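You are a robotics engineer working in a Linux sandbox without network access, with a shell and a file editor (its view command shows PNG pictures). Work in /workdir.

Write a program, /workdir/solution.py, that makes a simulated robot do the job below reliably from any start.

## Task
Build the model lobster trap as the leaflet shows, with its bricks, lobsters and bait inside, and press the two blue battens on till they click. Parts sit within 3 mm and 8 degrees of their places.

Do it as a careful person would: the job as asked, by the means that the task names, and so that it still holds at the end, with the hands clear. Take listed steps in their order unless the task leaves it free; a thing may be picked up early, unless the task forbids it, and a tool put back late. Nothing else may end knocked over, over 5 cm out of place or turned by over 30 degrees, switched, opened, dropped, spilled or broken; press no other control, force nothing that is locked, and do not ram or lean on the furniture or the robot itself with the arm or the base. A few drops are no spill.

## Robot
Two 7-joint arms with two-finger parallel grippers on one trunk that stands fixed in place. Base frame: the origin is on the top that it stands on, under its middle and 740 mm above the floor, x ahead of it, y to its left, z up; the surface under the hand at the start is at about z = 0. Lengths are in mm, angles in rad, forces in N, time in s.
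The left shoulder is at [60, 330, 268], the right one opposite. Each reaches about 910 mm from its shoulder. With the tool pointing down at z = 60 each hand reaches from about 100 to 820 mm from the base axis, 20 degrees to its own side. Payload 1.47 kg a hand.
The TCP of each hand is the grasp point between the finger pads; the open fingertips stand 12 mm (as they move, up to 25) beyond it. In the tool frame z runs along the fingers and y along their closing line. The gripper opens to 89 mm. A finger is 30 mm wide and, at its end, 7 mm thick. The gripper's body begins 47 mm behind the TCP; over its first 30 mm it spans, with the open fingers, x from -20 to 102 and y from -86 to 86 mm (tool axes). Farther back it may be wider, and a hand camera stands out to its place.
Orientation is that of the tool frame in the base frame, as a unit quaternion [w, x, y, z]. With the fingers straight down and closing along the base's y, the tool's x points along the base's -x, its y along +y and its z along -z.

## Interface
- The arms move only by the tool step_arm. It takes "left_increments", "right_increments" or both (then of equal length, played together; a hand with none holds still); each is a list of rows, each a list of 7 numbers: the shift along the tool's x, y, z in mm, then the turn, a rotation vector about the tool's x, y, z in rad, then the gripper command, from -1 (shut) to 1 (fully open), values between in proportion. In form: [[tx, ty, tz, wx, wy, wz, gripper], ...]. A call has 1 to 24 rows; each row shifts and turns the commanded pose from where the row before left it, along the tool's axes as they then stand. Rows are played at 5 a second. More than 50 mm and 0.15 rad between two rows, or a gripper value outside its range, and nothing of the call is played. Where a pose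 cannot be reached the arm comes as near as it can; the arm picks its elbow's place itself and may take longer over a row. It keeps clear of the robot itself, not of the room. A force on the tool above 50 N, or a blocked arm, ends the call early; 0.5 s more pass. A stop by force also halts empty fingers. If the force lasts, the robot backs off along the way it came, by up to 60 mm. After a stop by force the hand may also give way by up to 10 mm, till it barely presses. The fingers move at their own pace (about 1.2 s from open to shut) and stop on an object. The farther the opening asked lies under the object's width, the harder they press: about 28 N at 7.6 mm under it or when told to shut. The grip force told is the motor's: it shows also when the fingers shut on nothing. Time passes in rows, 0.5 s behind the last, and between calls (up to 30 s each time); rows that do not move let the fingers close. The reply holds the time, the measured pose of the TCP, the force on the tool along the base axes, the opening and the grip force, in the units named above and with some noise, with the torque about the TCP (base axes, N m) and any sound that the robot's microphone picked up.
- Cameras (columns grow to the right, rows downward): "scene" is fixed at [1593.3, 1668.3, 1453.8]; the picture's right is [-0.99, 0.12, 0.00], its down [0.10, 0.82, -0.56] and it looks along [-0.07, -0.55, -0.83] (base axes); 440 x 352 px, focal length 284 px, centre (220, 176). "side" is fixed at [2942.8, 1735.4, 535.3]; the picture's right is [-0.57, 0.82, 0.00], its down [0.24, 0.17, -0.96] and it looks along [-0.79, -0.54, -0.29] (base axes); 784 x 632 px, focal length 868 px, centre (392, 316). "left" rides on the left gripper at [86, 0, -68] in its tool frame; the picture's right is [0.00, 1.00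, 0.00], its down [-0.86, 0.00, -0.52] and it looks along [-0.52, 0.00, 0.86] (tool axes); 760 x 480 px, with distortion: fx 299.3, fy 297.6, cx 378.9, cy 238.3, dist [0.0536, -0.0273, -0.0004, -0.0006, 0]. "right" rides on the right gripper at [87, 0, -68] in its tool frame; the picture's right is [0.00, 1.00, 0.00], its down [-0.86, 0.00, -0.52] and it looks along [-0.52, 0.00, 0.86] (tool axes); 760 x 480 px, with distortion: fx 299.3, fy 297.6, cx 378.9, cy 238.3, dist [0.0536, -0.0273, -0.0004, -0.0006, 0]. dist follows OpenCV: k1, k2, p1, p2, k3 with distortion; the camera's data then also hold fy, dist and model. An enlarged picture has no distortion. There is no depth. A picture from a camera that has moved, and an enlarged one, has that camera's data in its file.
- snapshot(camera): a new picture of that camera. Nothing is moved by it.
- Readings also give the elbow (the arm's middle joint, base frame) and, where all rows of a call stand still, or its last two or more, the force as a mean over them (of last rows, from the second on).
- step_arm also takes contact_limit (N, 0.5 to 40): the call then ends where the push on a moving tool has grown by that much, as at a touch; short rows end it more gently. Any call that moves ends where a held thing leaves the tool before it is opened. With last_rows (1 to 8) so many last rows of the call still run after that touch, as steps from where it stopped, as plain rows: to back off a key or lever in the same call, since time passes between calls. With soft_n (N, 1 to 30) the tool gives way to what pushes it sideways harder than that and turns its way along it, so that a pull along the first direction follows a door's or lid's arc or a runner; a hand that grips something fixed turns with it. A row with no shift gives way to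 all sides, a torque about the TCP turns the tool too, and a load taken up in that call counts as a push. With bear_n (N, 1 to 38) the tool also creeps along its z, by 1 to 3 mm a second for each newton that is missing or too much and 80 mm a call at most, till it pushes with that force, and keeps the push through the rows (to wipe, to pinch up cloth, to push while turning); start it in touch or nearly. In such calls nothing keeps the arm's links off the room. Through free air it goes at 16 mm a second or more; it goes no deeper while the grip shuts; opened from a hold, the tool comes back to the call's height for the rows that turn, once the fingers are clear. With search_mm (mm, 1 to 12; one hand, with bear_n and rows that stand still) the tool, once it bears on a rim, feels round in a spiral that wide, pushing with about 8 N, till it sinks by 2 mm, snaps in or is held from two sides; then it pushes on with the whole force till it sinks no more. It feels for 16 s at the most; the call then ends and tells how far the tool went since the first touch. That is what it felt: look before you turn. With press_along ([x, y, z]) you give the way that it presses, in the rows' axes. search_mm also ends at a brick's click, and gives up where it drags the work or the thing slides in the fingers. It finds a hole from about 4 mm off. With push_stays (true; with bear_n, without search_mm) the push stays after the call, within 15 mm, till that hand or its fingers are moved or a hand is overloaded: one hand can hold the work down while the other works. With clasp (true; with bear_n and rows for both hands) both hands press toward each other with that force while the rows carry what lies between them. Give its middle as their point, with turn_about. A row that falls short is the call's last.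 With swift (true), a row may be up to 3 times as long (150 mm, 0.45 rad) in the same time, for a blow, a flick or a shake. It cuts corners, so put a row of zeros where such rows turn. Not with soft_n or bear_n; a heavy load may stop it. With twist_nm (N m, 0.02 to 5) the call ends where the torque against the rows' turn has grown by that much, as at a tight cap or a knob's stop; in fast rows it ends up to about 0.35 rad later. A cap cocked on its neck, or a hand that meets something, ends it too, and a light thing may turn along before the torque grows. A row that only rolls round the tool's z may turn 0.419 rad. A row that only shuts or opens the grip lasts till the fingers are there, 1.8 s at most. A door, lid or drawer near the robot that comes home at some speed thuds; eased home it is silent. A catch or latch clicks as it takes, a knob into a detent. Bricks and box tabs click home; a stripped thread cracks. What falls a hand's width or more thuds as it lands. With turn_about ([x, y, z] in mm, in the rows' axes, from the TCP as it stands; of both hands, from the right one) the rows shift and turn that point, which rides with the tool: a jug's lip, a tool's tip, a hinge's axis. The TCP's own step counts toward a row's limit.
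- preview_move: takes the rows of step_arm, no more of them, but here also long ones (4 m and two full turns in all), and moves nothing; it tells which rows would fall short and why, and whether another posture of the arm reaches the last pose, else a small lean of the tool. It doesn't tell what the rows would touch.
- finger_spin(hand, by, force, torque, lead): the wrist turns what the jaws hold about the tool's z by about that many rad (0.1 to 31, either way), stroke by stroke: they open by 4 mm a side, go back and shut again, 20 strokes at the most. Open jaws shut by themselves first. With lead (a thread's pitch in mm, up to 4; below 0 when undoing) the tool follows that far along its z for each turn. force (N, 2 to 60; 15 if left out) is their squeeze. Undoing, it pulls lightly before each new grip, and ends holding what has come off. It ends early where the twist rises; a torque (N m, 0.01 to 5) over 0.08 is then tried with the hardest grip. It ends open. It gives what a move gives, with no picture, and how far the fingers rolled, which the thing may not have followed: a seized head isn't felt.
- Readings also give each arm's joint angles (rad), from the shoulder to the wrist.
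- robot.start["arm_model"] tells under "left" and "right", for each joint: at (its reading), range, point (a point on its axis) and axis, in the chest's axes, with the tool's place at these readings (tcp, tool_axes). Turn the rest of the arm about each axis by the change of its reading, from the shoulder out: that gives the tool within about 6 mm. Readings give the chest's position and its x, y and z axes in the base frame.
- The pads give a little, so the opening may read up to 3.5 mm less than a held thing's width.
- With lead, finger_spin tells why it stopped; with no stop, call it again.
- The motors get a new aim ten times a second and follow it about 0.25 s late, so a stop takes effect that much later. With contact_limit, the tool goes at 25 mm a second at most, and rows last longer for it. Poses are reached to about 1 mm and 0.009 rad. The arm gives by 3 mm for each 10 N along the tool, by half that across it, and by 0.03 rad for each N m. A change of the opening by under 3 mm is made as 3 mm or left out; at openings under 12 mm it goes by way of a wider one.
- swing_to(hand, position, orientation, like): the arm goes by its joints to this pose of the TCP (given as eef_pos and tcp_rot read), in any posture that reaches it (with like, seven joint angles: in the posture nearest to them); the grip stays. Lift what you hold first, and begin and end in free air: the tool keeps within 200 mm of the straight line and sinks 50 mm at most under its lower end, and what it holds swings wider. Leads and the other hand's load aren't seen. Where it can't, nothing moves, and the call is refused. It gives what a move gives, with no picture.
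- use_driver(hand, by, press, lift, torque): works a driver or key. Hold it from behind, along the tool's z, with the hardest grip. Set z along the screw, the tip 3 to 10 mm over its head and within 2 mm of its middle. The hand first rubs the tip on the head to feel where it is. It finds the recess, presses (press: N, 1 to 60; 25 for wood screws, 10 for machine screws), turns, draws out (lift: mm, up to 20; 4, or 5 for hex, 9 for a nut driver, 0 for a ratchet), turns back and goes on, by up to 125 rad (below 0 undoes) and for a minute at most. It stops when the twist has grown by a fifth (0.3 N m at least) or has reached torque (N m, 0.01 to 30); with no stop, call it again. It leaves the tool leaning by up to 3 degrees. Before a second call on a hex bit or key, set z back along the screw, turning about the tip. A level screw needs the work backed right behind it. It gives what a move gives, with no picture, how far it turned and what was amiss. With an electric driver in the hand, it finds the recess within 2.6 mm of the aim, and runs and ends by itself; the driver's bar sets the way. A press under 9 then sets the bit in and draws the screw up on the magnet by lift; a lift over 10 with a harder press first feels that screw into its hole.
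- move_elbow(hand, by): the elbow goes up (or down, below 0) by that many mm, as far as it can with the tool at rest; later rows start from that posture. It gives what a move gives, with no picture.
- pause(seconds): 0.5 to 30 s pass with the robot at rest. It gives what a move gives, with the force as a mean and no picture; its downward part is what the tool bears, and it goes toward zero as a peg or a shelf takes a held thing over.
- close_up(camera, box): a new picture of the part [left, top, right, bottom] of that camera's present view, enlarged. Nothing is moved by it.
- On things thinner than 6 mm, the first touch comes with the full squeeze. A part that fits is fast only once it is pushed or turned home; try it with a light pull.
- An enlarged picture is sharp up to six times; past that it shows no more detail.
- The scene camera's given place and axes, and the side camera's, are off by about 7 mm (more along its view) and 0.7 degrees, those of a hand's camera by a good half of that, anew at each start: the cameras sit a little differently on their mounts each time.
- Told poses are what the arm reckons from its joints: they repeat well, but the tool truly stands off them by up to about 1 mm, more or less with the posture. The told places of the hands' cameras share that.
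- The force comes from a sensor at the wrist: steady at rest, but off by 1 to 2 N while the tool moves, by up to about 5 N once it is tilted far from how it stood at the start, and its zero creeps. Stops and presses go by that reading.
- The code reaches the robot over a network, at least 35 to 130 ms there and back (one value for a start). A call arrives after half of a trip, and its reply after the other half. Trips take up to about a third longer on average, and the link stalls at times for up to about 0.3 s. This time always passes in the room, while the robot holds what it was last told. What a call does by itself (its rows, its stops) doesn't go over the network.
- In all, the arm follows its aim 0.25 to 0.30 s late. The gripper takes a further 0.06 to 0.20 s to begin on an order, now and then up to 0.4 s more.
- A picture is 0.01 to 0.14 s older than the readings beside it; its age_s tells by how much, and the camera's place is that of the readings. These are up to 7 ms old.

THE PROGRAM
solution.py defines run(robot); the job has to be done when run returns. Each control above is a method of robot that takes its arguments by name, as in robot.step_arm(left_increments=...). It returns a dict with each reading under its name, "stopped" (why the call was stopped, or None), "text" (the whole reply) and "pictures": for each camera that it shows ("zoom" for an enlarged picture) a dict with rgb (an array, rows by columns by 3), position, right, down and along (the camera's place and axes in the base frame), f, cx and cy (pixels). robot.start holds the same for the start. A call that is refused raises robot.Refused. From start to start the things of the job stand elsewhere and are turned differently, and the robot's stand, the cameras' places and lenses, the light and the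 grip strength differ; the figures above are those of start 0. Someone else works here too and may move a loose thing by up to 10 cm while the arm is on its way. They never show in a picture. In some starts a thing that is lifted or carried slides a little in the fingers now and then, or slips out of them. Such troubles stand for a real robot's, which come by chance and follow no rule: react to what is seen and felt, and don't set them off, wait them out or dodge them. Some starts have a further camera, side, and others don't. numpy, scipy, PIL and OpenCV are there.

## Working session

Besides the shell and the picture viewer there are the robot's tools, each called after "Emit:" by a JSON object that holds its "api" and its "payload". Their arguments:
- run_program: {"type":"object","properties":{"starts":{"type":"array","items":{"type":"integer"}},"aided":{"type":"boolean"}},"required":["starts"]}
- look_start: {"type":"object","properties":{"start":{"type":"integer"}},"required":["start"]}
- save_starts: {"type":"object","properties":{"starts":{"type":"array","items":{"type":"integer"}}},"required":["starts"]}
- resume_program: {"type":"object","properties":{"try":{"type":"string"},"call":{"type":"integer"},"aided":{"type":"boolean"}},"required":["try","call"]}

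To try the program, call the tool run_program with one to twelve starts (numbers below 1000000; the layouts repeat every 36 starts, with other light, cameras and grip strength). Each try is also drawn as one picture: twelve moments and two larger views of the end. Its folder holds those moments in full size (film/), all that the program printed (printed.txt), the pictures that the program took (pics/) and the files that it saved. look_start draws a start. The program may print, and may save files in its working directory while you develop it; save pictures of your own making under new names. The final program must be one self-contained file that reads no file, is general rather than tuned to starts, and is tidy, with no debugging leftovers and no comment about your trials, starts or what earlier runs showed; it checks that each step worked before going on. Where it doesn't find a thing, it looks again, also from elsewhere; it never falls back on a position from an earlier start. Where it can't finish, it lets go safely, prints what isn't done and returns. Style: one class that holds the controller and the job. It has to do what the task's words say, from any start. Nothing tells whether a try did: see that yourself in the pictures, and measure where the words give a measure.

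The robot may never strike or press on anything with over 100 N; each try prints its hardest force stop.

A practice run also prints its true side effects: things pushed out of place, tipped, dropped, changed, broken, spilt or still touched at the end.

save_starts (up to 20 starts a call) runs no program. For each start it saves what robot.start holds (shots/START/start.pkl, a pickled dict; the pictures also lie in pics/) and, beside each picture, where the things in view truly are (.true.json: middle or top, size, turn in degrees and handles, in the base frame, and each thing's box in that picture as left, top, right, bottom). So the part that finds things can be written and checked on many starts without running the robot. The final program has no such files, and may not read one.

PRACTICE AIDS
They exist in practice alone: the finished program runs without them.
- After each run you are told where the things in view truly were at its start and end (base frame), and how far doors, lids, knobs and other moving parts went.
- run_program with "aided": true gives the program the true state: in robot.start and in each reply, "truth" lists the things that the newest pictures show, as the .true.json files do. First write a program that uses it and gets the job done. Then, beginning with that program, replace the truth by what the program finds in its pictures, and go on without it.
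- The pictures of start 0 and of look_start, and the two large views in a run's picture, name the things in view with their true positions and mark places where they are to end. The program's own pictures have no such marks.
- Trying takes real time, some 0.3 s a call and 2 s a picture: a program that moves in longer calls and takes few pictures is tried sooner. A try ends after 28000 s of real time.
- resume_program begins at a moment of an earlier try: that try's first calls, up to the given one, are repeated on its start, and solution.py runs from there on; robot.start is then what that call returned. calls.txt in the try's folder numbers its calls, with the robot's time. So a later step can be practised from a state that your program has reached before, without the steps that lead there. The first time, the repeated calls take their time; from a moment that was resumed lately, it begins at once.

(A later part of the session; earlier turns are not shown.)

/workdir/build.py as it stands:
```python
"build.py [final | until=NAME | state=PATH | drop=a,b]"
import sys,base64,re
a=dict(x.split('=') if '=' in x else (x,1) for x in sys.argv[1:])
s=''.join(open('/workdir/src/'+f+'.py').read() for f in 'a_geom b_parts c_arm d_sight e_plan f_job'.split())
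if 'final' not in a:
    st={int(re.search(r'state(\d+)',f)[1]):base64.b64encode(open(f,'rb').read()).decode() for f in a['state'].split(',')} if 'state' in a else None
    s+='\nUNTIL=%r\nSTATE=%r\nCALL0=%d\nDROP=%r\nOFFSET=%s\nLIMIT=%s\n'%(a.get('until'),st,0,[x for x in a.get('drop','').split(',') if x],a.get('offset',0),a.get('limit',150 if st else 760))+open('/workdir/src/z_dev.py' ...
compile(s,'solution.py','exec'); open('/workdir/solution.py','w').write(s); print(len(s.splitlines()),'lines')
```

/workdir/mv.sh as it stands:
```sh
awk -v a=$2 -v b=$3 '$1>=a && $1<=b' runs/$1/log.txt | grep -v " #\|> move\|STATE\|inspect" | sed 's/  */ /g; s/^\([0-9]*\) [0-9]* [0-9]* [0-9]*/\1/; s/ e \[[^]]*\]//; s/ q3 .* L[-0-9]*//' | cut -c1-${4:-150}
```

```bash
cd /workdir && bash mv.sh 046_start347 56 80 200; echo; bash mv.sh 046_start354 140 150 330; sed -n 905,1170p src/f_job.py
```

```text
56 > step l 7 [138.9 160.3 344.3] F [ 0.2 0.6 -0.2] g 88.8 
57 > step l 2 [138.9 160.3 344.3] F [ 0.1 0.6 -0.3] g 88.8 
58 > swin l 0 [-20.7 790.2 489.9] F [-0.1 0.5 0. ] g 88.8 
59 > step r 24 [269. 242.6 164. ] F [ 0. 0.5 -0.1] g 34.0 
60 > step r 5 [240.2 275.6 152.1] F [-0.1 -0.2 -0.1] g 34.0 
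61 watch left bead [497.63 51.46 5. ] [-0. 0. 26.92]
61 swing left [450.76 317.27 384.76] 0.0
62 > step l 6 [-20.3 790.2 489.8] F [0.1 0.6 0.1] g 88.8 
63 > step l 2 [-20.3 790.2 489.8] F [0.1 0.5 0. ] g 88.8 
64 SETBACK swing_to was refused: it found no way there; nothing moved
66 > step r 15 8 [240. 276. 79.7] F [-0.2 0.1 0.1] g 33.6 
68 > step r 2 8 [240.9 275.7 74.4] F [ 0.1 0.1 -0.4] g 34.0 
69 > step r 9 8 [241.1 276.1 44.4] F [ 0.1 0.1 -0.1] g 33.6 
70 > step r 1 [241.2 276.2 44.6] F [-0.1 0.1 0.2] g 24.0 
71 > step r 12 [241.1 276. 167.4] F [-0.4 -0.1 -0.3] g 24.0 
71 insert
72 > step r 14 [497.4 51.3 165.2] F [ 0. 0.2 -0.2] g 24.0 
72 watch left bead [497.63 51.46 5. ] [-0. 0. 26.92]
72 swing left [592.79 127.6 343.14] 0.0
73 > step l 6 [-20.3 790. 489.6] F [-0.1 0.5 0.2] g 88.8 
74 > step l 2 [-20.3 790. 489.6] F [0. 0.4 0.1] g 88.8 
75 > swin l 0 [592.9 127. 342.6] F [ 0. 0.6 -0.3] g 88.8 
76 > step l 8 [648.1 106.2 253.9] F [0. 0.4 0.2] g 88.8 
79 > step r 17 8 [497.4 51.2 81.1] F [ 0.1 -0.2 0. ] g 24.0 

140 > step l 20 8 [554.8 169.7 64.8] F [-0.2 -0.1 0.4] g 66.0 
142 > step l 2 8 [556.6 168.8 58.1] F [ 0.1 -0.5 0.3] g 66.0 
143 > step l 3 8 [555.6 169.7 48. ] F [-0.3 0. 0.3] g 66.0 
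144 > step l 1 [555.9 169.8 48.4] F [ 0.1 -0.2 0.4] g 56.0 
145 > step l 12 [555.6 170.5 80.9] F [-0.2 -0.1 0. ] g 45.2 stopped in row 6 (left hand): the held thing left the tool; the commanded pose is now the measured one
145 SETBACK the hand was stopped while it rose
145 recover
146 > step r 2 [ 447. -260.3 165.3] F [ 0.2 -0.2 -0.2] g 88.8 
146 SETBACK the brick slipped out of the fingers
146 recover
147 > step l 10 [554.9 170.5 164.5] F [-0.2 -0.1 0.2] g 0.0 
148 > step r 2 [ 447. -260.3 165.4] F [-0.1 0. -0.1] g 88.8 
148 review [555.5 170.6 81.3]
149 > step l 18 [539.8 263.7 256.2] F [-0.3 -0.3 0.1] g 88.8 

    def watch(self, hand, sort, goal, hold):
        """Puts a hand's camera where it tells most about a part that the other hand holds over its goal.
        Tells whether there is such a place."""
        worker, point, tool = other(hand), apply(goal, sort.shape.middle), goal @ hold
        stops = [shifted(tool, Z * z) for z in (0, 60, 130)]
        if not self.load:
            raised = shifted(self.aim[worker], Z * 70)
            stops += list(thinned(np.array([raised] + glide(raised, stops[-1], 100)), 6))
        joints = np.vstack([clear_postures(self.arm[worker], np.array(stops), self.tall())[0], self.joints(worker)])
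        others = self.balls(worker, joints).reshape(-1, 4)
        tools, joints, room = self.viewpoints(hand, point, (330, 390, 470, 560), (35, 50), others)
        efforts = np.abs(joints - self.joints(hand)).max(1) / 25 + np.maximum(0, 0.5 - room)
        if self.faces(hand, point) and ball_gap(self.balls(hand, self.joints(hand)[None]), others)[0] > 30:
            tools, efforts = np.concatenate([tools, self.aim[hand][None]]), np.r_[efforts, -0.15]
        if not len(tools):
            return False
        efforts += sum(np.linalg.norm((tools - failed)[:, :3, 3], axis=1) < 100 for failed in self.shunned)
        part, tool = (shifted(each, Z * (sort.entry + 8)) for each in (goal, tool))
        screens = [(hand_shape(self.gap(worker)), tool, 1.5), (CAMERA_SHAPE, tool, 3)] + self.screens(point)
        known = np.linalg.inv(held_doubt(sort, tool, invert(hold), 3, 2))
        known = known.T @ known + insight(sort.shape, part, (tool @ CAMERA)[:3, 3], screens)
        doubts = [level_variance(sort.shape, known + insight(sort.shape, part, eye, screens))
                  for eye in (tools @ CAMERA)[:, :3, 3]]
        best = np.argmin(0.5 * np.log(doubts) + efforts)
        if best < len(joints):
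            self.opening[hand] = OPEN
            with self.trying(tools[best]):
                self.travel(hand, tools[best], False)
        return True

    def fit_trap(self, views, shift, start):
        others = self.screens(start[:3, 3], *self.built())
        if self.load:
            others.append((self.load.thing.sort.shape, self.tool(self.load.hand) @ self.load.pose, 2))
        sigma = doubt(start, shift, min(shift, 1), shift / 200, min(shift, 1) / 300, self.assembly.middle)
        return fit_pose(self.assembly, start, views, others, sigma)

    def fit_load(self, views):
        """Measures how the part sits between the fingers, and tells whether the views show it."""
        load, tool = self.load, self.tool(self.load.hand)
        sort, screens, best = load.thing.sort, self.screens(tool[:3, 3]), None
        for slide, aside in ((0.7, 0.9), (4, 1.2), (12, 8)):
            if best is None or slide < 10 or grade(best) < SURE:
                sigma = held_doubt(sort, tool, load.pose, slide, aside)
                fit = fit_pose(sort.shape, tool @ load.pose, views, screens, sigma)
                best = fit if best is None or grade(fit) > grade(best) + 0.04 else best
        if grade(best) > SEEN:
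            load.pose = invert(tool) @ best.pose
        return grade(best) > SEEN

    def link_views(self, views):
        """Fits the trap in the views of both hands. Gives the move that makes them agree, and the trap's pose."""
        second = self.fit_trap(views[1:], 4, self.floor.pose)
        first = self.fit_trap(views[:1], 2, second.pose)
        if min(first.share, second.share) < 0.3:
            raise Setback("the trap isn't where it was")
        link = first.pose @ invert(second.pose)
        views[1].pose = link @ views[1].pose
        self.move_floor(first.pose)
        return link, first.pose

    def release(self):
        load, self.load = self.load, None
        load.thing.pose = self.tool(load.hand) @ load.pose
        self.focus = middle_of(load.thing)
        self.set_fingers(load.hand, slack_opening(load.width))
        self.retreat(load.hand)

    def set_down(self, goal):
        """Lowers the carried part onto a place till it touches, and lets it go."""
        hand, tool = self.load.hand, goal @ invert(self.load.pose)
        self.hover(hand, tool)
        if self.feel_to(hand, shifted(tool, Z * 14)):
            self.feel_to(hand, shifted(tool, -Z * 1.5), 2.5, 4)
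        self.release()

    def put_back(self):
        """Sets the carried part down where it came from or, if the arm can't get there, on a free spot."""
        load = self.load
        spots = self.free_spots(load.thing, load.origin[:3, :3], self.table_room(load.thing), [load.hand])
        for where in [load.origin] + [where for where, _ in spots]:
            with suppress(NoWay):
                return self.set_down(where)
        raise NoWay(f"there is no place to put the {load.thing.sort.name} down")

    def insert(self):
        """Lowers the carried part into its seat, steering by both cameras, and lets it go."""
        load, self.focus = self.load, middle_of(self.floor)
        hand, thing, sort, seat = load.hand, load.thing, load.thing.sort, load.goal
        load.tries += 1
        self.hover(hand, self.floor.pose @ seat @ invert(load.pose))
        if not self.watch(other(hand), sort, self.floor.pose @ seat, invert(load.pose)):
            raise Setback("there is no place to watch from")
        thing.pose = self.tool(hand) @ load.pose
        points = np.vstack([corners_of(thing, 15), corners_of(self.floor, 15)])
        views = [self.look(each, points) for each in (hand, other(hand))]
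        link, trap = self.link_views(views)
        if not self.fit_load(views):
            raise Setback(f"the {sort.name} isn't to be seen in the hand")
        for attempt in range(3):
            if not self.feel_to(hand, shifted(trap @ seat @ invert(load.pose), Z * (sort.entry + 8))):
                raise Setback(f"something is in the way of the {sort.name}")
            thing.pose = self.tool(hand) @ load.pose
            points = np.vstack([corners_of(thing, 30), corners_of(Record(sort=sort, pose=trap @ seat), 50)])
            views = [self.look(each, points) for each in (hand, other(hand))]
            views[1].pose = link @ views[1].pose
            fit = self.fit_trap(views, 1.5, trap)
            if fit.share < 0.3 or not self.fit_load(views):
                raise Setback(f"the {sort.name} or the trap has moved")
            trap = fit.pose
            self.move_floor(trap)
            if self.lower(trap @ seat @ invert(load.pose), attempt > 0 and load.tries == 1):
                return self.release()
        self.shunned.append(self.aim[other(hand)])
        raise Setback(f"the {sort.name} doesn't go into its seat")

    def lower(self, goal, feel_round):
        """Brings the tool down to a pose and tells whether the carried part has gone home; if not, it is eased off."""
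        hand, sort = self.load.hand, self.load.thing.sort

        def short():
            return self.tool(hand)[2, 3] - goal[2, 3]

        self.feel_to(hand, shifted(goal, Z * (sort.entry + 2.5)), 2.5)
        self.feel_to(hand, shifted(goal, -Z * 1.5), 2.5, 6)
        if feel_round and short() > NEARLY_HOME:
            self.send(hand, np.zeros((4, 6)), bear_n=8, search_mm=3, press_along=(-goal[2, :3]).tolist())
            self.aim[hand] = self.tool(hand)
        if (3.5 if sort.name == "batten" else 1.5) < short() < sort.entry - 2:
            self.feel_to(hand, shifted(goal, -Z * 14), 1.5, 12)
        if short() < NEARLY_HOME:
            return True
        self.play(hand, glide(self.aim[hand], shifted(self.aim[hand], Z * 5), 2.5))
        return False

    def confirm(self, hand, thing, seat):
        """Checks with both cameras that a part sits in its seat."""
        sort = thing.sort
        thing.pose = self.floor.pose @ seat
        views = [self.look(each, corners_of(thing, 70)) for each in (hand, other(hand))]
        start = self.link_views(views)[1] @ seat
        fit = self.fit_seated(thing, start, views)
        thing.pose = fit.pose
        if grade(fit) < SEEN or not seated(sort, fit.pose, start):
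            raise Setback(f"the {sort.name} doesn't sit in its seat")

    def press(self, batten):
        """Presses on a batten with the shut fingertips, ever harder, till it clicks."""
        self.focus, along = middle_of(batten), batten.pose[:3, 0]
        tools = np.array([pose(self.focus + Z * (5 + tip_depth(0)), DOWN, np.arctan2(along[1], along[0]) + half)
                          for half in (0, np.pi)])
        ground = grounds_at(self.bodies(), self.focus)[2]
        costs = {(hand, k): cost + np.linalg.norm((self.aim[hand] - tools[k]) / (1, 1, 1, 100))
                 for hand in HANDS for k, cost in enumerate(reach_costs(self.arm[hand], tools, self.tall(), ground))}
        hand, k = min(costs, key=costs.get)
        self.set_fingers(hand, 0)
        self.hover(hand, tools[k], 16)
        self.feel_to(hand, shifted(tools[k], Z * 5))
        self.feel_to(hand, shifted(tools[k], -Z * 14), 2, 6)
        for _ in range(14):
            force, astray = np.linalg.norm(self.readings[hand + "_ft_force"]), (self.tool(hand) - tools[k])[:3, 3]
            if self.clicked or force > HARDEST or np.linalg.norm(astray) > 6:
                break
            self.play(hand, [shifted(self.aim[hand], -astray * (0.5, 0.5, 0) - Z * 3)] * 2)
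        self.play(hand, glide(self.aim[hand], shifted(self.tool(hand), Z * 10), 5))
        self.rise(hand)
        if not self.clicked:
            if force > HARDEST:  # it may lie on its wrong face, so it is taken as upside down from here on
                batten.sort = SIDED_BATTEN
                batten.pose = min(like_poses(KINDS["batten"], batten.pose), key=lambda each: each[2, 2])
            raise Setback("the batten doesn't click")

    # ------------------------------------------------------------ the job

    def secure(self, thing, seat):
        """Takes a part that sits in a seat as fitted, a batten once it is pressed home."""
        if thing.sort.name == "batten" and not self.clicked:
            self.press(thing)
        self.set_seat(thing, seat)
        self.clicked, self.shunned = False, []

    def advance(self):
        """Makes the next move toward the finished trap."""
        if not self.load:
            for (sort, seat), thing in product(self.open_seats(), self.loose()):
                if thing.sort.name == sort.name and seated(thing.sort, thing.pose, self.floor.pose @ seat):
                    self.secure(thing, seat)
            for sort, seat in self.open_seats()[:1]:
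                self.search(sort.name)
                self.fetch(sort, seat)
        if load := self.load:
            self.insert()
            if not (load.thing.sort.name == "batten" and self.clicked):
                self.confirm(load.hand, load.thing, load.seat)
            self.secure(load.thing, load.seat)
        if self.jostled:
            self.review(middle_of(self.floor))
            self.jostled = False

    def clear_hands(self, keep):
        """Brings both hands up; a carried part goes back over where it came from, and down unless it is kept."""
        for hand in sorted(HANDS, key=self.carries):
            self.aim[hand] = self.tool(hand)
            self.rise(hand) if self.carries(hand) else self.retreat(hand)
        if self.load and keep:
            with suppress(NoWay):
                self.travel(self.load.hand, self.lifted(self.load.hand, self.load.origin @ invert(self.load.pose)))
        elif self.load:
            trouble = self.focus
            self.put_back()
            self.review(self.focus)
            self.focus = trouble

    def recover(self):
        """Clears the hands after a setback and looks at what has come of it."""
        self.jostled = bool(self.fitted())
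        self.clear_hands(self.load is not None and self.load.seat is not None and self.load.tries < 3)
        if self.bare_table is not None:
            self.review(self.focus)
        if self.load and self.load.seat is not self.open_seats()[0][1]:
            self.clear_hands(False)

    def persist(self, action, *arguments):
        """Tries an action again and again, with a fresh look after each setback."""
        trouble = None
        for _ in range(ATTEMPTS):
            try:
                if trouble:
                    self.recover()
                return action(*arguments)
            except (Setback, *MISCALCULATIONS) as setback:
                trouble = setback
        raise DeadEnd(str(trouble))

    def stand_back(self):
        self.clear_hands(False)
        for hand in HANDS:
            self.opening[hand] = OPEN
            self.park(hand)

    def build(self):
        """Does the whole job, or as much of it as can be done, and leaves the hands empty and clear."""
        try:
            self.persist(self.survey)
            for _ in range(MOVES):
                self.persist(self.advance)
                if not self.open_seats():
                    break
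            else:
                raise DeadEnd("the parts don't come to lie so that they can be fitted")
        except DeadEnd as reason:
            print(f"Stopped because {reason}. Not fitted: {', '.join(sort.name for sort, _ in self.open_seats())}.")
        try:
            self.persist(self.stand_back)
        except DeadEnd as reason:
            print(f"The hands couldn't be parked because {reason}.")


def run(robot):
    TrapBuilder(robot).build()
```

```bash
cd /workdir && python build.py final && cp solution.py final_047.py && head -40 solution.py && grep -n "open(\|pickle\|truth\|print(" solution.py; grep -n "#" solution.py | grep -v "# ----" | cut -c1-170; python -m pyflakes solution.py 2>&1 | head; python - <<'E'
import ast,re
src=open('/workdir/solution.py').read(); t=ast.parse(src)
names=[n.name for n in ast.walk(t) if isinstance(n,(ast.FunctionDef,ast.ClassDef))]+[x.id for n in t.body if isinstance(n,ast.Assign) for tg in n.targets for x in ast.walk(tg) if isinstance(x,ast.Name)]+[a.asname or a.name for n in t.body if isinstance(n,(ast.Import,ast.ImportFrom)) for a in n.names]
print('unused:',[n for n in names if len(re.findall(r'\b'+n+r'\b',src))<2])
E
```

```text
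2628 lines
"""Builds the model lobster trap.

The hands' cameras survey the table, and the known shapes of the kit are fitted to their pictures. The parts then go
in by the leaflet's order. For each, a grip is chosen that is free both where it lies and at its seat; it is measured
in the hand, lowered by feel and checked in its seat. The battens are pressed till they are heard to click. After any
setback the robot looks again and plans afresh from what it sees.

TrapBuilder, at the end, holds the controller and the job. What comes before it only computes: geometry, the kit,
the arm's model, picture fitting and grip planning. Lengths are in mm, angles in rad, forces in N.
"""

from contextlib import contextmanager, suppress
from functools import lru_cache
from itertools import compress, islice, pairwise, product
from types import SimpleNamespace as Record

import cv2
import numpy as np
from scipy.linalg import eigh
from scipy.optimize import least_squares
from scipy.spatial import ConvexHull
from scipy.spatial.transform import Rotation

X, Y, Z = np.eye(3)
HANDS = {"left": 1, "right": -1}
WOOD = ("wood",)


# ---------------------------------------------------------------- rigid poses (4 x 4, mm)

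def turn(vector):
    return cv2.Rodrigues(np.asarray(vector, float))[0]


def turn_vector(matrix):
    return Rotation.from_matrix(matrix).as_rotvec()


def pose(position=(0, 0, 0), axes=None, yaw=0.0):
    result = np.eye(4)
2620:            print(f"Stopped because {reason}. Not fitted: {', '.join(sort.name for sort, _ in self.open_seats())}.")
2624:            print(f"The hands couldn't be parked because {reason}.")
263:    backing.edges = backing.edges[:0]  # it has no edges to show; it tells a drawing of a part from the part itself
352:# a batten looks the same from both faces, but clicks only with one of them up
355:# in the order of the leaflet's steps
576:# the hue (degrees) and saturation of each colour in glaring light, at its palest and at its deepest; then their spread
583:CHROMAS = (-0.18, 0.16), (-0.27, -0.16)  # log(red / green) and log(blue / green) of the table and of the trays
1476:MOST_PUSH = 42  # how far the trap may be pushed from its place
1481:MISCALCULATIONS = ArithmeticError, LookupError, ValueError, cv2.error  # what a fit to a bad picture may raise
2536:            if force > HARDEST:  # it may lie on its wrong face, so it is taken as upside down from here on
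python3.13: No module named pyflakes
unused: ['__init__']
```

Emit:
{"api": "run_program", "payload": {"starts": [2016,2017,2018,2019,2020,2021,2022,2023,2024,2025,2049,2050]}}

```text
start 2016: the program ran to its end; ended at 831 s after 444 calls; force stops 0; side effects: none; picture: runs/047_start2016/film.png
truly, at the start (base frame, mm): trap floor middle [495.0, 69.0, 23.0], turned 166.0 degrees; side panel middle [433.0, -234.0, 52.0], turned 90.0 degrees; side panel middle [383.0, -234.0, 52.0], turned 90.0 degrees; top lath middle [629.0, -233.0, 30.0], turned 90.0 degrees; top lath middle [583.0, -234.0, 30.0], turned 90.0 degrees; top lath middle [537.0, -234.0, 30.0], turned 90.0 degrees; top lath middle [491.0, -234.0, 30.0], turned 90.0 degrees; end frame middle [435.0, 265.0, 61.0], turned 90.0 degrees; end frame middle [435.0, 355.0, 61.0], turned 90.0 degrees; net frame middle [435.0, 310.0, 53.0], turned 90.0 degrees; ballast brick middle [560.0, 270.0, 27.0], turned 90.0 degrees; toy lobster middle [635.0, 290.0, 21.0], turned 90.0 degrees; ballast brick middle [560.0, 355.0, 27.0], turned 90.0 degrees; toy lobster middle [635.0, 400.0, 21.0], turned 90.0 degrees; bait bead middle [565.0, 425.0, 32.0], turned 90.0 degrees; model buoy middle [584.0, 575.0, 15.0], turned 179.0 degrees
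truly, at the end (base frame, mm): trap floor middle [495.0, 69.0, 23.0], turned 166.0 degrees; side panel middle [515.0, 146.0, 55.0], turned -14.0 degrees; side panel middle [476.0, -8.0, 55.0], turned 166.0 degrees; top lath middle [509.0, 121.0, 107.0], turned 166.0 degrees; top lath middle [491.0, 52.0, 107.0], turned 166.0 degrees; top lath middle [482.0, 17.0, 107.0], turned 166.0 degrees; top lath middle [500.0, 87.0, 107.0], turned 166.0 degrees; end frame middle [384.0, 97.0, 64.0], turned -14.0 degrees; end frame middle [607.0, 41.0, 64.0], turned -14.0 degrees; net frame middle [495.0, 68.0, 56.0], turned -14.0 degrees; ballast brick middle [564.0, 106.0, 15.0], turned 166.0 degrees; toy lobster middle [449.0, 117.0, 19.0], turned 166.0 degrees; ballast brick middle [539.0, 4.0, 15.0], turned 166.0 degrees; toy lobster middle [432.0, 47.0, 19.0], turned 165.0 degrees; bait bead middle [552.0, 55.0, 20.0], turned 38.0 degrees; model buoy middle [496.0, 68.0, 138.0], turned -142.0 degrees

start 2017: the program ran to its end; ended at 883 s after 464 calls; force stops 0; side effects: none; picture: runs/047_start2017/film.png
truly, at the start (base frame, mm): trap floor middle [495.0, 60.0, 23.0], turned 79.0 degrees; side panel middle [436.0, -247.0, 52.0], turned 88.0 degrees; side panel middle [386.0, -245.0, 52.0], turned 88.0 degrees; top lath middle [632.0, -255.0, 30.0], turned 88.0 degrees; top lath middle [586.0, -253.0, 30.0], turned 88.0 degrees; top lath middle [540.0, -251.0, 30.0], turned 88.0 degrees; top lath middle [494.0, -249.0, 30.0], turned 88.0 degrees; end frame middle [404.0, 261.0, 61.0], turned 91.0 degrees; end frame middle [403.0, 351.0, 61.0], turned 91.0 degrees; net frame middle [403.0, 306.0, 53.0], turned 91.0 degrees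; ballast brick middle [690.0, 332.0, 9.0], turned 86.0 degrees; toy lobster middle [604.0, 288.0, 21.0], turned 91.0 degrees; ballast brick middle [514.0, 315.0, 27.0], turned -28.0 degrees; toy lobster middle [602.0, 398.0, 21.0], turned 91.0 degrees; bait bead middle [508.0, 397.0, 32.0], turned -115.0 degrees; model buoy middle [532.0, 472.0, 53.0], turned 91.0 degrees
truly, at the end (base frame, mm): trap floor middle [495.0, 60.0, 23.0], turned 79.0 degrees; side panel middle [574.0, 45.0, 55.0], turned 79.0 degrees; side panel middle [417.0, 75.0, 55.0], turned -101.0 degrees; top lath middle [549.0, 49.0, 107.0], turned 79.0 degrees; top lath middle [514.0, 57.0, 107.0], turned 79.0 degrees; top lath middle [478.0, 63.0, 107.0], turned 79.0 degrees; top lath middle [442.0, 71.0, 107.0], turned -101.0 degrees; end frame middle [473.0, -53.0, 64.0], turned 79.0 degrees; end frame middle [518.0, 173.0, 64.0], turned 79.0 degrees; net frame middle [496.0, 60.0, 56.0], turned 79.0 degrees; ballast brick middle [433.0, 14.0, 15.0], turned -101.0 degrees; toy lobster middle [471.0, 122.0, 19.0], turned 79.0 degrees; ballast brick middle [537.0, -7.0, 15.0], turned -101.0 degrees; toy lobster middle [542.0, 108.0, 19.0], turned 79.0 degrees; bait bead middle [484.0, 3.0, 20.0], turned -52.0 degrees; model buoy middle [496.0, 60.0, 138.0], turned 108.0 degrees

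start 2018: the program ran to its end; ended at 977 s after 495 calls; force stops 0; side effects: none; picture: runs/047_start2018/film.png
truly, at the start (base frame, mm): trap floor middle [477.0, -39.0, 23.0], turned 91.0 degrees; side panel middle [434.0, -352.0, 52.0], turned 90.0 degrees; side panel middle [384.0, -352.0, 52.0], turned 90.0 degrees; top lath middle [630.0, -353.0, 30.0], turned 90.0 degrees; top lath middle [584.0, -353.0, 30.0], turned 90.0 degrees; top lath middle [538.0, -352.0, 30.0], turned 90.0 degrees; top lath middle [492.0, -352.0, 30.0], turned 90.0 degrees; end frame middle [431.0, 168.0, 61.0], turned 87.0 degrees; end frame middle [436.0, 258.0, 61.0], turned 87.0 degrees; net frame middle [433.0, 213.0, 53.0], turned 87.0 degrees; ballast brick middle [708.0, 317.0, 9.0], turned 94.0 degrees; toy lobster middle [632.0, 182.0, 21.0], turned 87.0 degrees; ballast brick middle [543.0, 170.0, 27.0], turned 157.0 degrees; toy lobster middle [638.0, 292.0, 21.0], turned 87.0 degrees; bait bead middle [557.0, 331.0, 32.0], turned -96.0 degrees; model buoy middle [573.0, 370.0, 53.0], turned 87.0 degrees
truly, at the end (base frame, mm): trap floor middle [478.0, -39.0, 23.0], turned 91.0 degrees; side panel middle [558.0, -38.0, 55.0], turned -89.0 degrees; side panel middle [398.0, -40.0, 55.0], turned 91.0 degrees; top lath middle [461.0, -39.0, 107.0], turned 91.0 degrees; top lath middle [497.0, -38.0, 107.0], turned 91.0 degrees; top lath middle [532.0, -39.0, 107.0], turned 91.0 degrees; top lath middle [425.0, -40.0, 107.0], turned -89.0 degrees; end frame middle [476.0, 76.0, 64.0], turned 91.0 degrees; end frame middle [480.0, -154.0, 64.0], turned -89.0 degrees; net frame middle [478.0, -39.0, 56.0], turned -89.0 degrees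; ballast brick middle [425.0, -98.0, 15.0], turned 90.0 degrees; toy lobster middle [513.0, 17.0, 19.0], turned 90.0 degrees; ballast brick middle [532.0, -96.0, 15.0], turned 91.0 degrees; toy lobster middle [441.0, 16.0, 19.0], turned 91.0 degrees; bait bead middle [478.0, -97.0, 20.0], turned -50.0 degrees; model buoy middle [478.0, -39.0, 138.0], turned 29.0 degrees

start 2019: the program ran to its end; ended at 1126 s after 542 calls; force stops 0; side effects: none; picture: runs/047_start2019/film.png
truly, at the start (base frame, mm): trap floor middle [441.0, -24.0, 23.0], turned 143.0 degrees; side panel middle [620.0, -270.0, 52.0], turned 132.0 degrees; side panel middle [583.0, -304.0, 52.0], turned 132.0 degrees; top lath middle [765.0, -139.0, 30.0], turned 132.0 degrees; top lath middle [731.0, -170.0, 30.0], turned 132.0 degrees; top lath middle [697.0, -201.0, 30.0], turned 132.0 degrees; top lath middle [663.0, -232.0, 30.0], turned 132.0 degrees; end frame middle [262.0, 71.0, 61.0], turned 135.0 degrees; end frame middle [198.0, 134.0, 61.0], turned 135.0 degrees; net frame middle [230.0, 102.0, 53.0], turned 135.0 degrees; ballast brick middle [413.0, 315.0, 12.0], turned -46.0 degrees; toy lobster middle [385.0, 230.0, 21.0], turned 135.0 degrees; ballast brick middle [286.0, 223.0, 27.0], turned 135.0 degrees; toy lobster middle [307.0, 308.0, 21.0], turned 135.0 degrees; bait bead middle [240.0, 276.0, 32.0], turned 135.0 degrees; model buoy middle [205.0, 311.0, 53.0], turned 135.0 degrees
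truly, at the end (base frame, mm): trap floor middle [441.0, -24.0, 23.0], turned 143.0 degrees; side panel middle [393.0, -88.0, 55.0], turned 143.0 degrees; side panel middle [490.0, 40.0, 55.0], turned 143.0 degrees; top lath middle [409.0, -68.0, 107.0], turned 143.0 degrees; top lath middle [431.0, -38.0, 107.0], turned 143.0 degrees; top lath middle [453.0, -10.0, 107.0], turned 143.0 degrees; top lath middle [474.0, 19.0, 107.0], turned -37.0 degrees; end frame middle [533.0, -94.0, 64.0], turned 143.0 degrees; end frame middle [350.0, 46.0, 64.0], turned 143.0 degrees; net frame middle [441.0, -24.0, 56.0], turned 143.0 degrees; ballast brick middle [454.0, -102.0, 15.0], turned 143.0 degrees; toy lobster middle [418.0, 38.0, 19.0], turned 143.0 degrees; ballast brick middle [519.0, -17.0, 15.0], turned 143.0 degrees; toy lobster middle [374.0, -19.0, 19.0], turned 143.0 degrees; bait bead middle [487.0, -59.0, 20.0], turned -28.0 degrees; model buoy middle [441.0, -24.0, 138.0], turned -142.0 degrees

start 2020: the program ran to its end; ended at 982 s after 489 calls; force stops 0; side effects: none; picture: runs/047_start2020/film.png
truly, at the start (base frame, mm): trap floor middle [511.0, 76.0, 23.0], turned 95.0 degrees; side panel middle [448.0, -253.0, 52.0], turned 90.0 degrees; side panel middle [398.0, -253.0, 52.0], turned 90.0 degrees; top lath middle [644.0, -253.0, 30.0], turned 90.0 degrees; top lath middle [598.0, -253.0, 30.0], turned 90.0 degrees; top lath middle [552.0, -253.0, 30.0], turned 90.0 degrees; top lath middle [506.0, -253.0, 30.0], turned 90.0 degrees; end frame middle [435.0, 265.0, 61.0], turned 90.0 degrees; end frame middle [435.0, 355.0, 61.0], turned 90.0 degrees; net frame middle [435.0, 310.0, 53.0], turned 90.0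 degrees; ballast brick middle [560.0, 270.0, 27.0], turned 90.0 degrees; toy lobster middle [635.0, 290.0, 21.0], turned 90.0 degrees; ballast brick middle [560.0, 355.0, 27.0], turned 90.0 degrees; toy lobster middle [635.0, 400.0, 21.0], turned 90.0 degrees; bait bead middle [561.0, 414.0, 32.0], turned -80.0 degrees; model buoy middle [619.0, 574.0, 15.0], turned -1.0 degrees
truly, at the end (base frame, mm): trap floor middle [511.0, 76.0, 23.0], turned 95.0 degrees; side panel middle [591.0, 82.0, 55.0], turned 94.0 degrees; side panel middle [432.0, 70.0, 55.0], turned 95.0 degrees; top lath middle [458.0, 71.0, 107.0], turned 94.0 degrees; top lath middle [530.0, 77.0, 107.0], turned 95.0 degrees; top lath middle [493.0, 74.0, 107.0], turned 95.0 degrees; top lath middle [565.0, 79.0, 107.0], turned 95.0 degrees; end frame middle [521.0, -39.0, 64.0], turned -86.0 degrees; end frame middle [502.0, 190.0, 64.0], turned 95.0 degrees; net frame middle [511.0, 76.0, 56.0], turned -85.0 degrees; ballast brick middle [463.0, 14.0, 15.0], turned 95.0 degrees; toy lobster middle [543.0, 134.0, 19.0], turned 94.0 degrees; ballast brick middle [569.0, 23.0, 15.0], turned 95.0 degrees; toy lobster middle [472.0, 129.0, 19.0], turned 94.0 degrees; bait bead middle [517.0, 19.0, 20.0], turned -45.0 degrees; model buoy middle [511.0, 76.0, 138.0], turned -22.0 degrees

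start 2021: the program ran to its end; ended at 576 s after 231 calls; force stops 0; side effects: lt bait on the floor; picture: runs/047_start2021/film.png
truly, at the start (base frame, mm): trap floor middle [525.0, 27.0, 23.0], turned 87.0 degrees; side panel middle [436.0, -267.0, 52.0], turned 88.0 degrees; side panel middle [386.0, -266.0, 52.0], turned 88.0 degrees; top lath middle [632.0, -273.0, 30.0], turned 88.0 degrees; top lath middle [586.0, -272.0, 30.0], turned 88.0 degrees; top lath middle [540.0, -270.0, 30.0], turned 88.0 degrees; top lath middle [494.0, -269.0, 30.0], turned 88.0 degrees; end frame middle [435.0, 215.0, 61.0], turned 90.0 degrees; end frame middle [435.0, 305.0, 61.0], turned 90.0 degrees; net frame middle [435.0, 260.0, 53.0], turned 90.0 degrees; ballast brick middle [560.0, 220.0, 27.0], turned 90.0 degrees; toy lobster middle [635.0, 240.0, 21.0], turned 90.0 degrees; ballast brick middle [582.0, 309.0, 27.0], turned -96.0 degrees; toy lobster middle [635.0, 350.0, 21.0], turned 90.0 degrees; bait bead middle [552.0, 407.0, 32.0], turned -155.0 degrees; model buoy middle [599.0, 507.0, 15.0], turned -28.0 degrees
truly, at the end (base frame, mm): trap floor middle [525.0, 28.0, 23.0], turned 84.0 degrees; side panel middle [436.0, -267.0, 52.0], turned 88.0 degrees; side panel middle [386.0, -266.0, 52.0], turned 88.0 degrees; top lath middle [632.0, -273.0, 30.0], turned 88.0 degrees; top lath middle [586.0, -272.0, 30.0], turned 88.0 degrees; top lath middle [540.0, -270.0, 30.0], turned 88.0 degrees; top lath middle [494.0, -269.0, 30.0], turned 88.0 degrees; end frame middle [435.0, 215.0, 61.0], turned 90.0 degrees; end frame middle [435.0, 305.0, 61.0], turned 90.0 degrees; net frame middle [435.0, 260.0, 53.0], turned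 90.0 degrees; ballast brick middle [560.0, 220.0, 27.0], turned 90.0 degrees; toy lobster middle [635.0, 240.0, 21.0], turned 90.0 degrees; ballast brick middle [582.0, 309.0, 27.0], turned -96.0 degrees; toy lobster middle [635.0, 350.0, 21.0], turned 90.0 degrees; bait bead middle [1069.0, -501.0, -729.0], turned -57.0 degrees; model buoy middle [599.0, 507.0, 15.0], turned -28.0 degrees
Stopped because one bead isn't to be found. Not fitted: bead, lobster, lobster, brick, brick, side panel, side panel, end frame, end frame, net frame, lath, lath, lath, lath, buoy, batten, batten.

start 2022: the program ran to its end; ended at 920 s after 477 calls; force stops 0; side effects: none; picture: runs/047_start2022/film.png
truly, at the start (base frame, mm): trap floor middle [563.0, 51.0, 23.0], turned 5.0 degrees; side panel middle [450.0, -249.0, 52.0], turned 88.0 degrees; side panel middle [400.0, -247.0, 52.0], turned 88.0 degrees; top lath middle [646.0, -255.0, 30.0], turned 88.0 degrees; top lath middle [600.0, -254.0, 30.0], turned 88.0 degrees; top lath middle [554.0, -252.0, 30.0], turned 88.0 degrees; top lath middle [508.0, -251.0, 30.0], turned 88.0 degrees; end frame middle [435.0, 265.0, 61.0], turned 90.0 degrees; end frame middle [435.0, 355.0, 61.0], turned 90.0 degrees; net frame middle [435.0, 310.0, 53.0], turned 90.0 degrees; ballast brick middle [560.0, 270.0, 27.0], turned 90.0 degrees; toy lobster middle [635.0, 290.0, 21.0], turned 90.0 degrees; ballast brick middle [566.0, 328.0, 27.0], turned -169.0 degrees; toy lobster middle [635.0, 400.0, 21.0], turned 90.0 degrees; bait bead middle [539.0, 455.0, 32.0], turned -131.0 degrees; model buoy middle [569.0, 577.0, 15.0], turned -1.0 degrees
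truly, at the end (base frame, mm): trap floor middle [563.0, 51.0, 23.0], turned 5.0 degrees; side panel middle [570.0, -28.0, 55.0], turned 5.0 degrees; side panel middle [556.0, 131.0, 55.0], turned -175.0 degrees; top lath middle [561.0, 70.0, 107.0], turned -175.0 degrees; top lath middle [558.0, 106.0, 107.0], turned 5.0 degrees; top lath middle [565.0, 33.0, 107.0], turned -175.0 degrees; top lath middle [568.0, -2.0, 107.0], turned -175.0 degrees; end frame middle [448.0, 41.0, 64.0], turned -175.0 degrees; end frame middle [678.0, 62.0, 64.0], turned -175.0 degrees; net frame middle [563.0, 51.0, 56.0], turned -175.0 degrees; ballast brick middle [501.0, 100.0, 15.0], turned 5.0 degrees; toy lobster middle [622.0, 20.0, 19.0], turned 5.0 degrees; ballast brick middle [511.0, -7.0, 15.0], turned 5.0 degrees; toy lobster middle [616.0, 92.0, 19.0], turned 6.0 degrees; bait bead middle [506.0, 46.0, 20.0], turned 2.0 degrees; model buoy middle [563.0, 51.0, 138.0], turned -76.0 degrees

start 2023: the program ran to its end; ended at 893 s after 468 calls; force stops 0; side effects: none; picture: runs/047_start2023/film.png
truly, at the start (base frame, mm): trap floor middle [474.0, 54.0, 23.0], turned 100.0 degrees; side panel middle [432.0, -248.0, 52.0], turned 91.0 degrees; side panel middle [382.0, -249.0, 52.0], turned 91.0 degrees; top lath middle [628.0, -243.0, 30.0], turned 91.0 degrees; top lath middle [582.0, -244.0, 30.0], turned 91.0 degrees; top lath middle [536.0, -246.0, 30.0], turned 91.0 degrees; top lath middle [490.0, -247.0, 30.0], turned 91.0 degrees; end frame middle [423.0, 270.0, 61.0], turned 87.0 degrees; end frame middle [427.0, 359.0, 61.0], turned 87.0 degrees; net frame middle [425.0, 314.0, 53.0], turned 87.0 degrees; ballast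 brick middle [708.0, 259.0, 12.0], turned -93.0 degrees; toy lobster middle [624.0, 284.0, 21.0], turned 87.0 degrees; ballast brick middle [533.0, 313.0, 27.0], turned -68.0 degrees; toy lobster middle [630.0, 394.0, 21.0], turned 87.0 degrees; bait bead middle [561.0, 422.0, 32.0], turned 87.0 degrees; model buoy middle [564.0, 472.0, 53.0], turned 87.0 degrees
truly, at the end (base frame, mm): trap floor middle [475.0, 54.0, 23.0], turned 100.0 degrees; side panel middle [554.0, 67.0, 55.0], turned 100.0 degrees; side panel middle [396.0, 40.0, 55.0], turned 100.0 degrees; top lath middle [422.0, 45.0, 107.0], turned 100.0 degrees; top lath middle [457.0, 51.0, 107.0], turned 100.0 degrees; top lath middle [493.0, 57.0, 107.0], turned 100.0 degrees; top lath middle [528.0, 63.0, 107.0], turned 100.0 degrees; end frame middle [455.0, 167.0, 64.0], turned 100.0 degrees; end frame middle [494.0, -60.0, 64.0], turned -80.0 degrees; net frame middle [474.0, 53.0, 56.0], turned -80.0 degrees; ballast brick middle [432.0, -12.0, 15.0], turned -80.0 degrees; toy lobster middle [501.0, 115.0, 19.0], turned 100.0 degrees; ballast brick middle [537.0, 6.0, 15.0], turned -80.0 degrees; toy lobster middle [430.0, 103.0, 19.0], turned 100.0 degrees; bait bead middle [485.0, -3.0, 20.0], turned 92.0 degrees; model buoy middle [474.0, 54.0, 138.0], turned -134.0 degrees

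start 2024: the program ran to its end; ended at 911 s after 457 calls; force stops 0; side effects: none; picture: runs/047_start2024/film.png
truly, at the start (base frame, mm): trap floor middle [503.0, -123.0, 23.0], turned 157.0 degrees; side panel middle [431.0, -425.0, 52.0], turned 88.0 degrees; side panel middle [382.0, -424.0, 52.0], turned 88.0 degrees; top lath middle [627.0, -430.0, 30.0], turned 88.0 degrees; top lath middle [581.0, -429.0, 30.0], turned 88.0 degrees; top lath middle [535.0, -428.0, 30.0], turned 88.0 degrees; top lath middle [489.0, -427.0, 30.0], turned 88.0 degrees; end frame middle [435.0, 65.0, 61.0], turned 90.0 degrees; end frame middle [435.0, 155.0, 61.0], turned 90.0 degrees; net frame middle [435.0, 110.0, 53.0], turned 90.0 degrees; ballast brick middle [560.0, 70.0, 27.0], turned 90.0 degrees; toy lobster middle [635.0, 90.0, 21.0], turned 90.0 degrees; ballast brick middle [546.0, 141.0, 27.0], turned -75.0 degrees; toy lobster middle [635.0, 200.0, 21.0], turned 90.0 degrees; bait bead middle [565.0, 225.0, 32.0], turned 90.0 degrees; model buoy middle [565.0, 275.0, 53.0], turned 90.0 degrees
truly, at the end (base frame, mm): trap floor middle [504.0, -123.0, 23.0], turned 157.0 degrees; side panel middle [535.0, -50.0, 55.0], turned 157.0 degrees; side panel middle [474.0, -197.0, 55.0], turned 157.0 degrees; top lath middle [484.0, -173.0, 107.0], turned 157.0 degrees; top lath middle [512.0, -107.0, 107.0], turned 158.0 degrees; top lath middle [498.0, -139.0, 107.0], turned 158.0 degrees; top lath middle [526.0, -73.0, 107.0], turned 157.0 degrees; end frame middle [610.0, -167.0, 64.0], turned -23.0 degrees; end frame middle [398.0, -79.0, 64.0], turned -23.0 degrees; net frame middle [504.0, -123.0, 56.0], turned -23.0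 degrees; ballast brick middle [578.0, -97.0, 15.0], turned 157.0 degrees; toy lobster middle [466.0, -69.0, 19.0], turned 157.0 degrees; ballast brick middle [537.0, -195.0, 15.0], turned 157.0 degrees; toy lobster middle [438.0, -135.0, 19.0], turned 157.0 degrees; bait bead middle [557.0, -146.0, 20.0], turned 148.0 degrees; model buoy middle [504.0, -123.0, 138.0], turned -105.0 degrees

start 2025: the program ran to its end; ended at 934 s after 498 calls; force stops 0; side effects: none; picture: runs/047_start2025/film.png
truly, at the start (base frame, mm): trap floor middle [505.0, 66.0, 23.0], turned 89.0 degrees; side panel middle [428.0, -235.0, 52.0], turned 90.0 degrees; side panel middle [378.0, -235.0, 52.0], turned 90.0 degrees; top lath middle [624.0, -235.0, 30.0], turned 90.0 degrees; top lath middle [578.0, -235.0, 30.0], turned 90.0 degrees; top lath middle [532.0, -235.0, 30.0], turned 90.0 degrees; top lath middle [486.0, -235.0, 30.0], turned 90.0 degrees; end frame middle [430.0, 269.0, 61.0], turned 95.0 degrees; end frame middle [422.0, 359.0, 61.0], turned 95.0 degrees; net frame middle [426.0, 314.0, 53.0], turned 95.0 degrees; ballast brick middle [512.0, 214.0, 9.0], turned 178.0 degrees; toy lobster middle [627.0, 313.0, 21.0], turned 95.0 degrees; ballast brick middle [546.0, 370.0, 27.0], turned 95.0 degrees; toy lobster middle [617.0, 422.0, 21.0], turned 95.0 degrees; bait bead middle [530.0, 434.0, 32.0], turned 41.0 degrees; model buoy middle [540.0, 490.0, 53.0], turned 95.0 degrees
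truly, at the end (base frame, mm): trap floor middle [504.0, 63.0, 23.0], turned 90.0 degrees; side panel middle [584.0, 63.0, 55.0], turned -90.0 degrees; side panel middle [425.0, 63.0, 55.0], turned 90.0 degrees; top lath middle [450.0, 63.0, 107.0], turned 90.0 degrees; top lath middle [486.0, 63.0, 107.0], turned 90.0 degrees; top lath middle [523.0, 63.0, 107.0], turned 90.0 degrees; top lath middle [559.0, 63.0, 107.0], turned 90.0 degrees; end frame middle [504.0, -52.0, 64.0], turned -90.0 degrees; end frame middle [505.0, 178.0, 64.0], turned 90.0 degrees; net frame middle [504.0, 63.0, 56.0], turned 90.0 degrees; ballast brick middle [452.0, 5.0, 15.0], turned -90.0 degrees; toy lobster middle [541.0, 119.0, 19.0], turned 90.0 degrees; ballast brick middle [558.0, 5.0, 15.0], turned 90.0 degrees; toy lobster middle [468.0, 119.0, 19.0], turned 89.0 degrees; bait bead middle [505.0, 5.0, 20.0], turned 97.0 degrees; model buoy middle [504.0, 63.0, 138.0], turned 77.0 degrees

start 2049: the program ran to its end; ended at 847 s after 460 calls; force stops 0; side effects: none; picture: runs/047_start2049/film.png
truly, at the start (base frame, mm): trap floor middle [529.0, -46.0, 23.0], turned 74.0 degrees; side panel middle [449.0, -348.0, 52.0], turned 89.0 degrees; side panel middle [399.0, -348.0, 52.0], turned 89.0 degrees; top lath middle [645.0, -351.0, 30.0], turned 89.0 degrees; top lath middle [599.0, -350.0, 30.0], turned 89.0 degrees; top lath middle [553.0, -350.0, 30.0], turned 89.0 degrees; top lath middle [507.0, -349.0, 30.0], turned 89.0 degrees; end frame middle [435.0, 165.0, 61.0], turned 90.0 degrees; end frame middle [435.0, 255.0, 61.0], turned 90.0 degrees; net frame middle [435.0, 210.0, 53.0], turned 90.0 degrees; ballast brick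 middle [569.0, 149.0, 27.0], turned 143.0 degrees; toy lobster middle [635.0, 190.0, 21.0], turned 90.0 degrees; ballast brick middle [560.0, 255.0, 27.0], turned 90.0 degrees; toy lobster middle [635.0, 300.0, 21.0], turned 90.0 degrees; bait bead middle [543.0, 326.0, 32.0], turned -144.0 degrees; model buoy middle [565.0, 375.0, 53.0], turned 90.0 degrees
truly, at the end (base frame, mm): trap floor middle [530.0, -46.0, 23.0], turned 74.0 degrees; side panel middle [607.0, -68.0, 55.0], turned 74.0 degrees; side panel middle [454.0, -25.0, 55.0], turned 74.0 degrees; top lath middle [514.0, -41.0, 107.0], turned 74.0 degrees; top lath middle [479.0, -32.0, 107.0], turned 74.0 degrees; top lath middle [583.0, -61.0, 107.0], turned 74.0 degrees; top lath middle [548.0, -51.0, 107.0], turned 74.0 degrees; end frame middle [499.0, -157.0, 64.0], turned -106.0 degrees; end frame middle [561.0, 64.0, 64.0], turned 74.0 degrees; net frame middle [530.0, -47.0, 56.0], turned 74.0 degrees; ballast brick middle [566.0, -116.0, 15.0], turned -105.0 degrees; toy lobster middle [580.0, -2.0, 19.0], turned 74.0 degrees; ballast brick middle [464.0, -88.0, 15.0], turned 74.0 degrees; toy lobster middle [510.0, 18.0, 19.0], turned 74.0 degrees; bait bead middle [515.0, -102.0, 20.0], turned 6.0 degrees; model buoy middle [531.0, -47.0, 138.0], turned -100.0 degrees

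start 2050: the program ran to its end; ended at 898 s after 475 calls; force stops 0; side effects: none; picture: runs/047_start2050/film.png
truly, at the start (base frame, mm): trap floor middle [573.0, 71.0, 23.0], turned -178.0 degrees; side panel middle [430.0, -207.0, 52.0], turned 89.0 degrees; side panel middle [380.0, -206.0, 52.0], turned 89.0 degrees; top lath middle [626.0, -212.0, 30.0], turned 89.0 degrees; top lath middle [580.0, -210.0, 30.0], turned 89.0 degrees; top lath middle [534.0, -209.0, 30.0], turned 89.0 degrees; top lath middle [488.0, -208.0, 30.0], turned 89.0 degrees; end frame middle [427.0, 267.0, 61.0], turned 87.0 degrees; end frame middle [432.0, 357.0, 61.0], turned 87.0 degrees; net frame middle [429.0, 312.0, 53.0], turned 87.0 degrees; ballast brick middle [624.0, 193.0, 12.0], turned 174.0 degrees; toy lobster middle [628.0, 281.0, 21.0], turned 87.0 degrees; ballast brick middle [556.0, 350.0, 27.0], turned 87.0 degrees; toy lobster middle [634.0, 391.0, 21.0], turned 87.0 degrees; bait bead middle [565.0, 420.0, 32.0], turned 87.0 degrees; model buoy middle [568.0, 470.0, 53.0], turned 87.0 degrees
truly, at the end (base frame, mm): trap floor middle [574.0, 71.0, 23.0], turned -178.0 degrees; side panel middle [577.0, -9.0, 55.0], turned 2.0 degrees; side panel middle [571.0, 151.0, 55.0], turned -178.0 degrees; top lath middle [575.0, 53.0, 107.0], turned -178.0 degrees; top lath middle [576.0, 17.0, 107.0], turned -178.0 degrees; top lath middle [573.0, 89.0, 107.0], turned -178.0 degrees; top lath middle [571.0, 125.0, 107.0], turned 2.0 degrees; end frame middle [459.0, 67.0, 64.0], turned 2.0 degrees; end frame middle [689.0, 75.0, 64.0], turned -178.0 degrees; net frame middle [574.0, 71.0, 56.0], turned 2.0 degrees; ballast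 brick middle [634.0, 20.0, 15.0], turned 2.0 degrees; toy lobster middle [517.0, 105.0, 19.0], turned -178.0 degrees; ballast brick middle [629.0, 126.0, 15.0], turned -178.0 degrees; toy lobster middle [519.0, 32.0, 19.0], turned -178.0 degrees; bait bead middle [632.0, 73.0, 20.0], turned 55.0 degrees; model buoy middle [574.0, 71.0, 138.0], turned -38.0 degrees
```

```bash
cd /workdir; sed -n 50,100p runs/047_start2021/calls.txt | tr '\n' ';'; ls runs/047_start2021/pics | grep png | tr '\n' ' '
```

```text
50 127.8 s close_up;51 162.2 s step_arm;52 166.2 s step_arm;53 166.3 s close_up;54 169.9 s step_arm;55 170.0 s close_up;56 171.0 s step_arm;57 173.4 s step_arm;58 174.8 s step_arm;59 177.9 s step_arm;60 181.1 s step_arm;61 183.8 s step_arm;62 184.8 s step_arm;63 189.8 s swing_to;64 192.5 s step_arm;65 192.5 s close_up;66 192.6 s close_up;67 196.9 s step_arm;68 196.9 s close_up;69 197.0 s close_up;70 198.4 s step_arm;71 202.8 s step_arm;72 204.0 s step_arm;73 207.1 s step_arm;74 207.1 s close_up;75 207.2 s close_up;76 208.4 s step_arm;77 209.4 s step_arm;78 212.3 s step_arm;79 212.3 s close_up;80 216.9 s step_arm;81 221.8 s step_arm;82 221.8 s close_up;83 226.1 s step_arm;84 226.1 s close_up;85 233.3 s step_arm;86 233.4 s close_up;87 238.2 s step_arm;88 238.3 s close_up;89 243.1 s step_arm;90 243.2 s close_up;91 252.7 s step_arm;92 252.8 s close_up;93 257.6 s step_arm;94 257.7 s close_up;95 263.2 s step_arm;96 264.0 s step_arm;97 264.1 s close_up;98 274.2 s step_arm;99 275.2 s move_elbow;100 275.3 s close_up;000_left.png 000_right.png 000_scene.png 000_side.png 013_zoom.png 016_zoom.png 018_zoom.png 021_zoom.png 025_zoom.png 027_zoom.png 030_zoom.png 032_zoom.png 037_zoom.png 041_zoom.png 047_zoom.png 051_zoom.png 054_zoom.png 056_zoom.png 059_zoom.png 061_zoom.png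 064_zoom.png 066_zoom.png 070_zoom.png 072_zoom.png 085_zoom.png 086_zoom.png 088_zoom.png 089_zoom.png 095_zoom.png 096_zoom.png 100_zoom.png 104_zoom.png 106_zoom.png 109_zoom.png 111_zoom.png 113_zoom.png 116_zoom.png 118_zoom.png 121_zoom.png 125_zoom.png 128_zoom.png 131_zoom.png 135_zoom.png 138_zoom.png 141_zoom.png 144_zoom.png 146_zoom.png 148_zoom.png 151_zoom.png 154_zoom.png 157_zoom.png 160_zoom.png 162_zoom.png 164_zoom.png 166_zoom.png 170_zoom.png 176_zoom.png 179_zoom.png 182_zoom.png 185_zoom.png 187_zoom.png 190_zoom.png 193_zoom.png 196_zoom.png 198_zoom.png 202_zoom.png 205_zoom.png 208_zoom.png 211_zoom.png 215_zoom.png 218_zoom.png 221_zoom.png 224_zoom.png 226_zoom.png 229_zoom.png 231_zoom.png 233_zoom.png 235_zoom.png 238_zoom.png 242_zoom.png 245_zoom.png 247_zoom.png 249_zoom.png 251_zoom.png 253_zoom.png 256_zoom.png 259_zoom.png 262_zoom.png 
```

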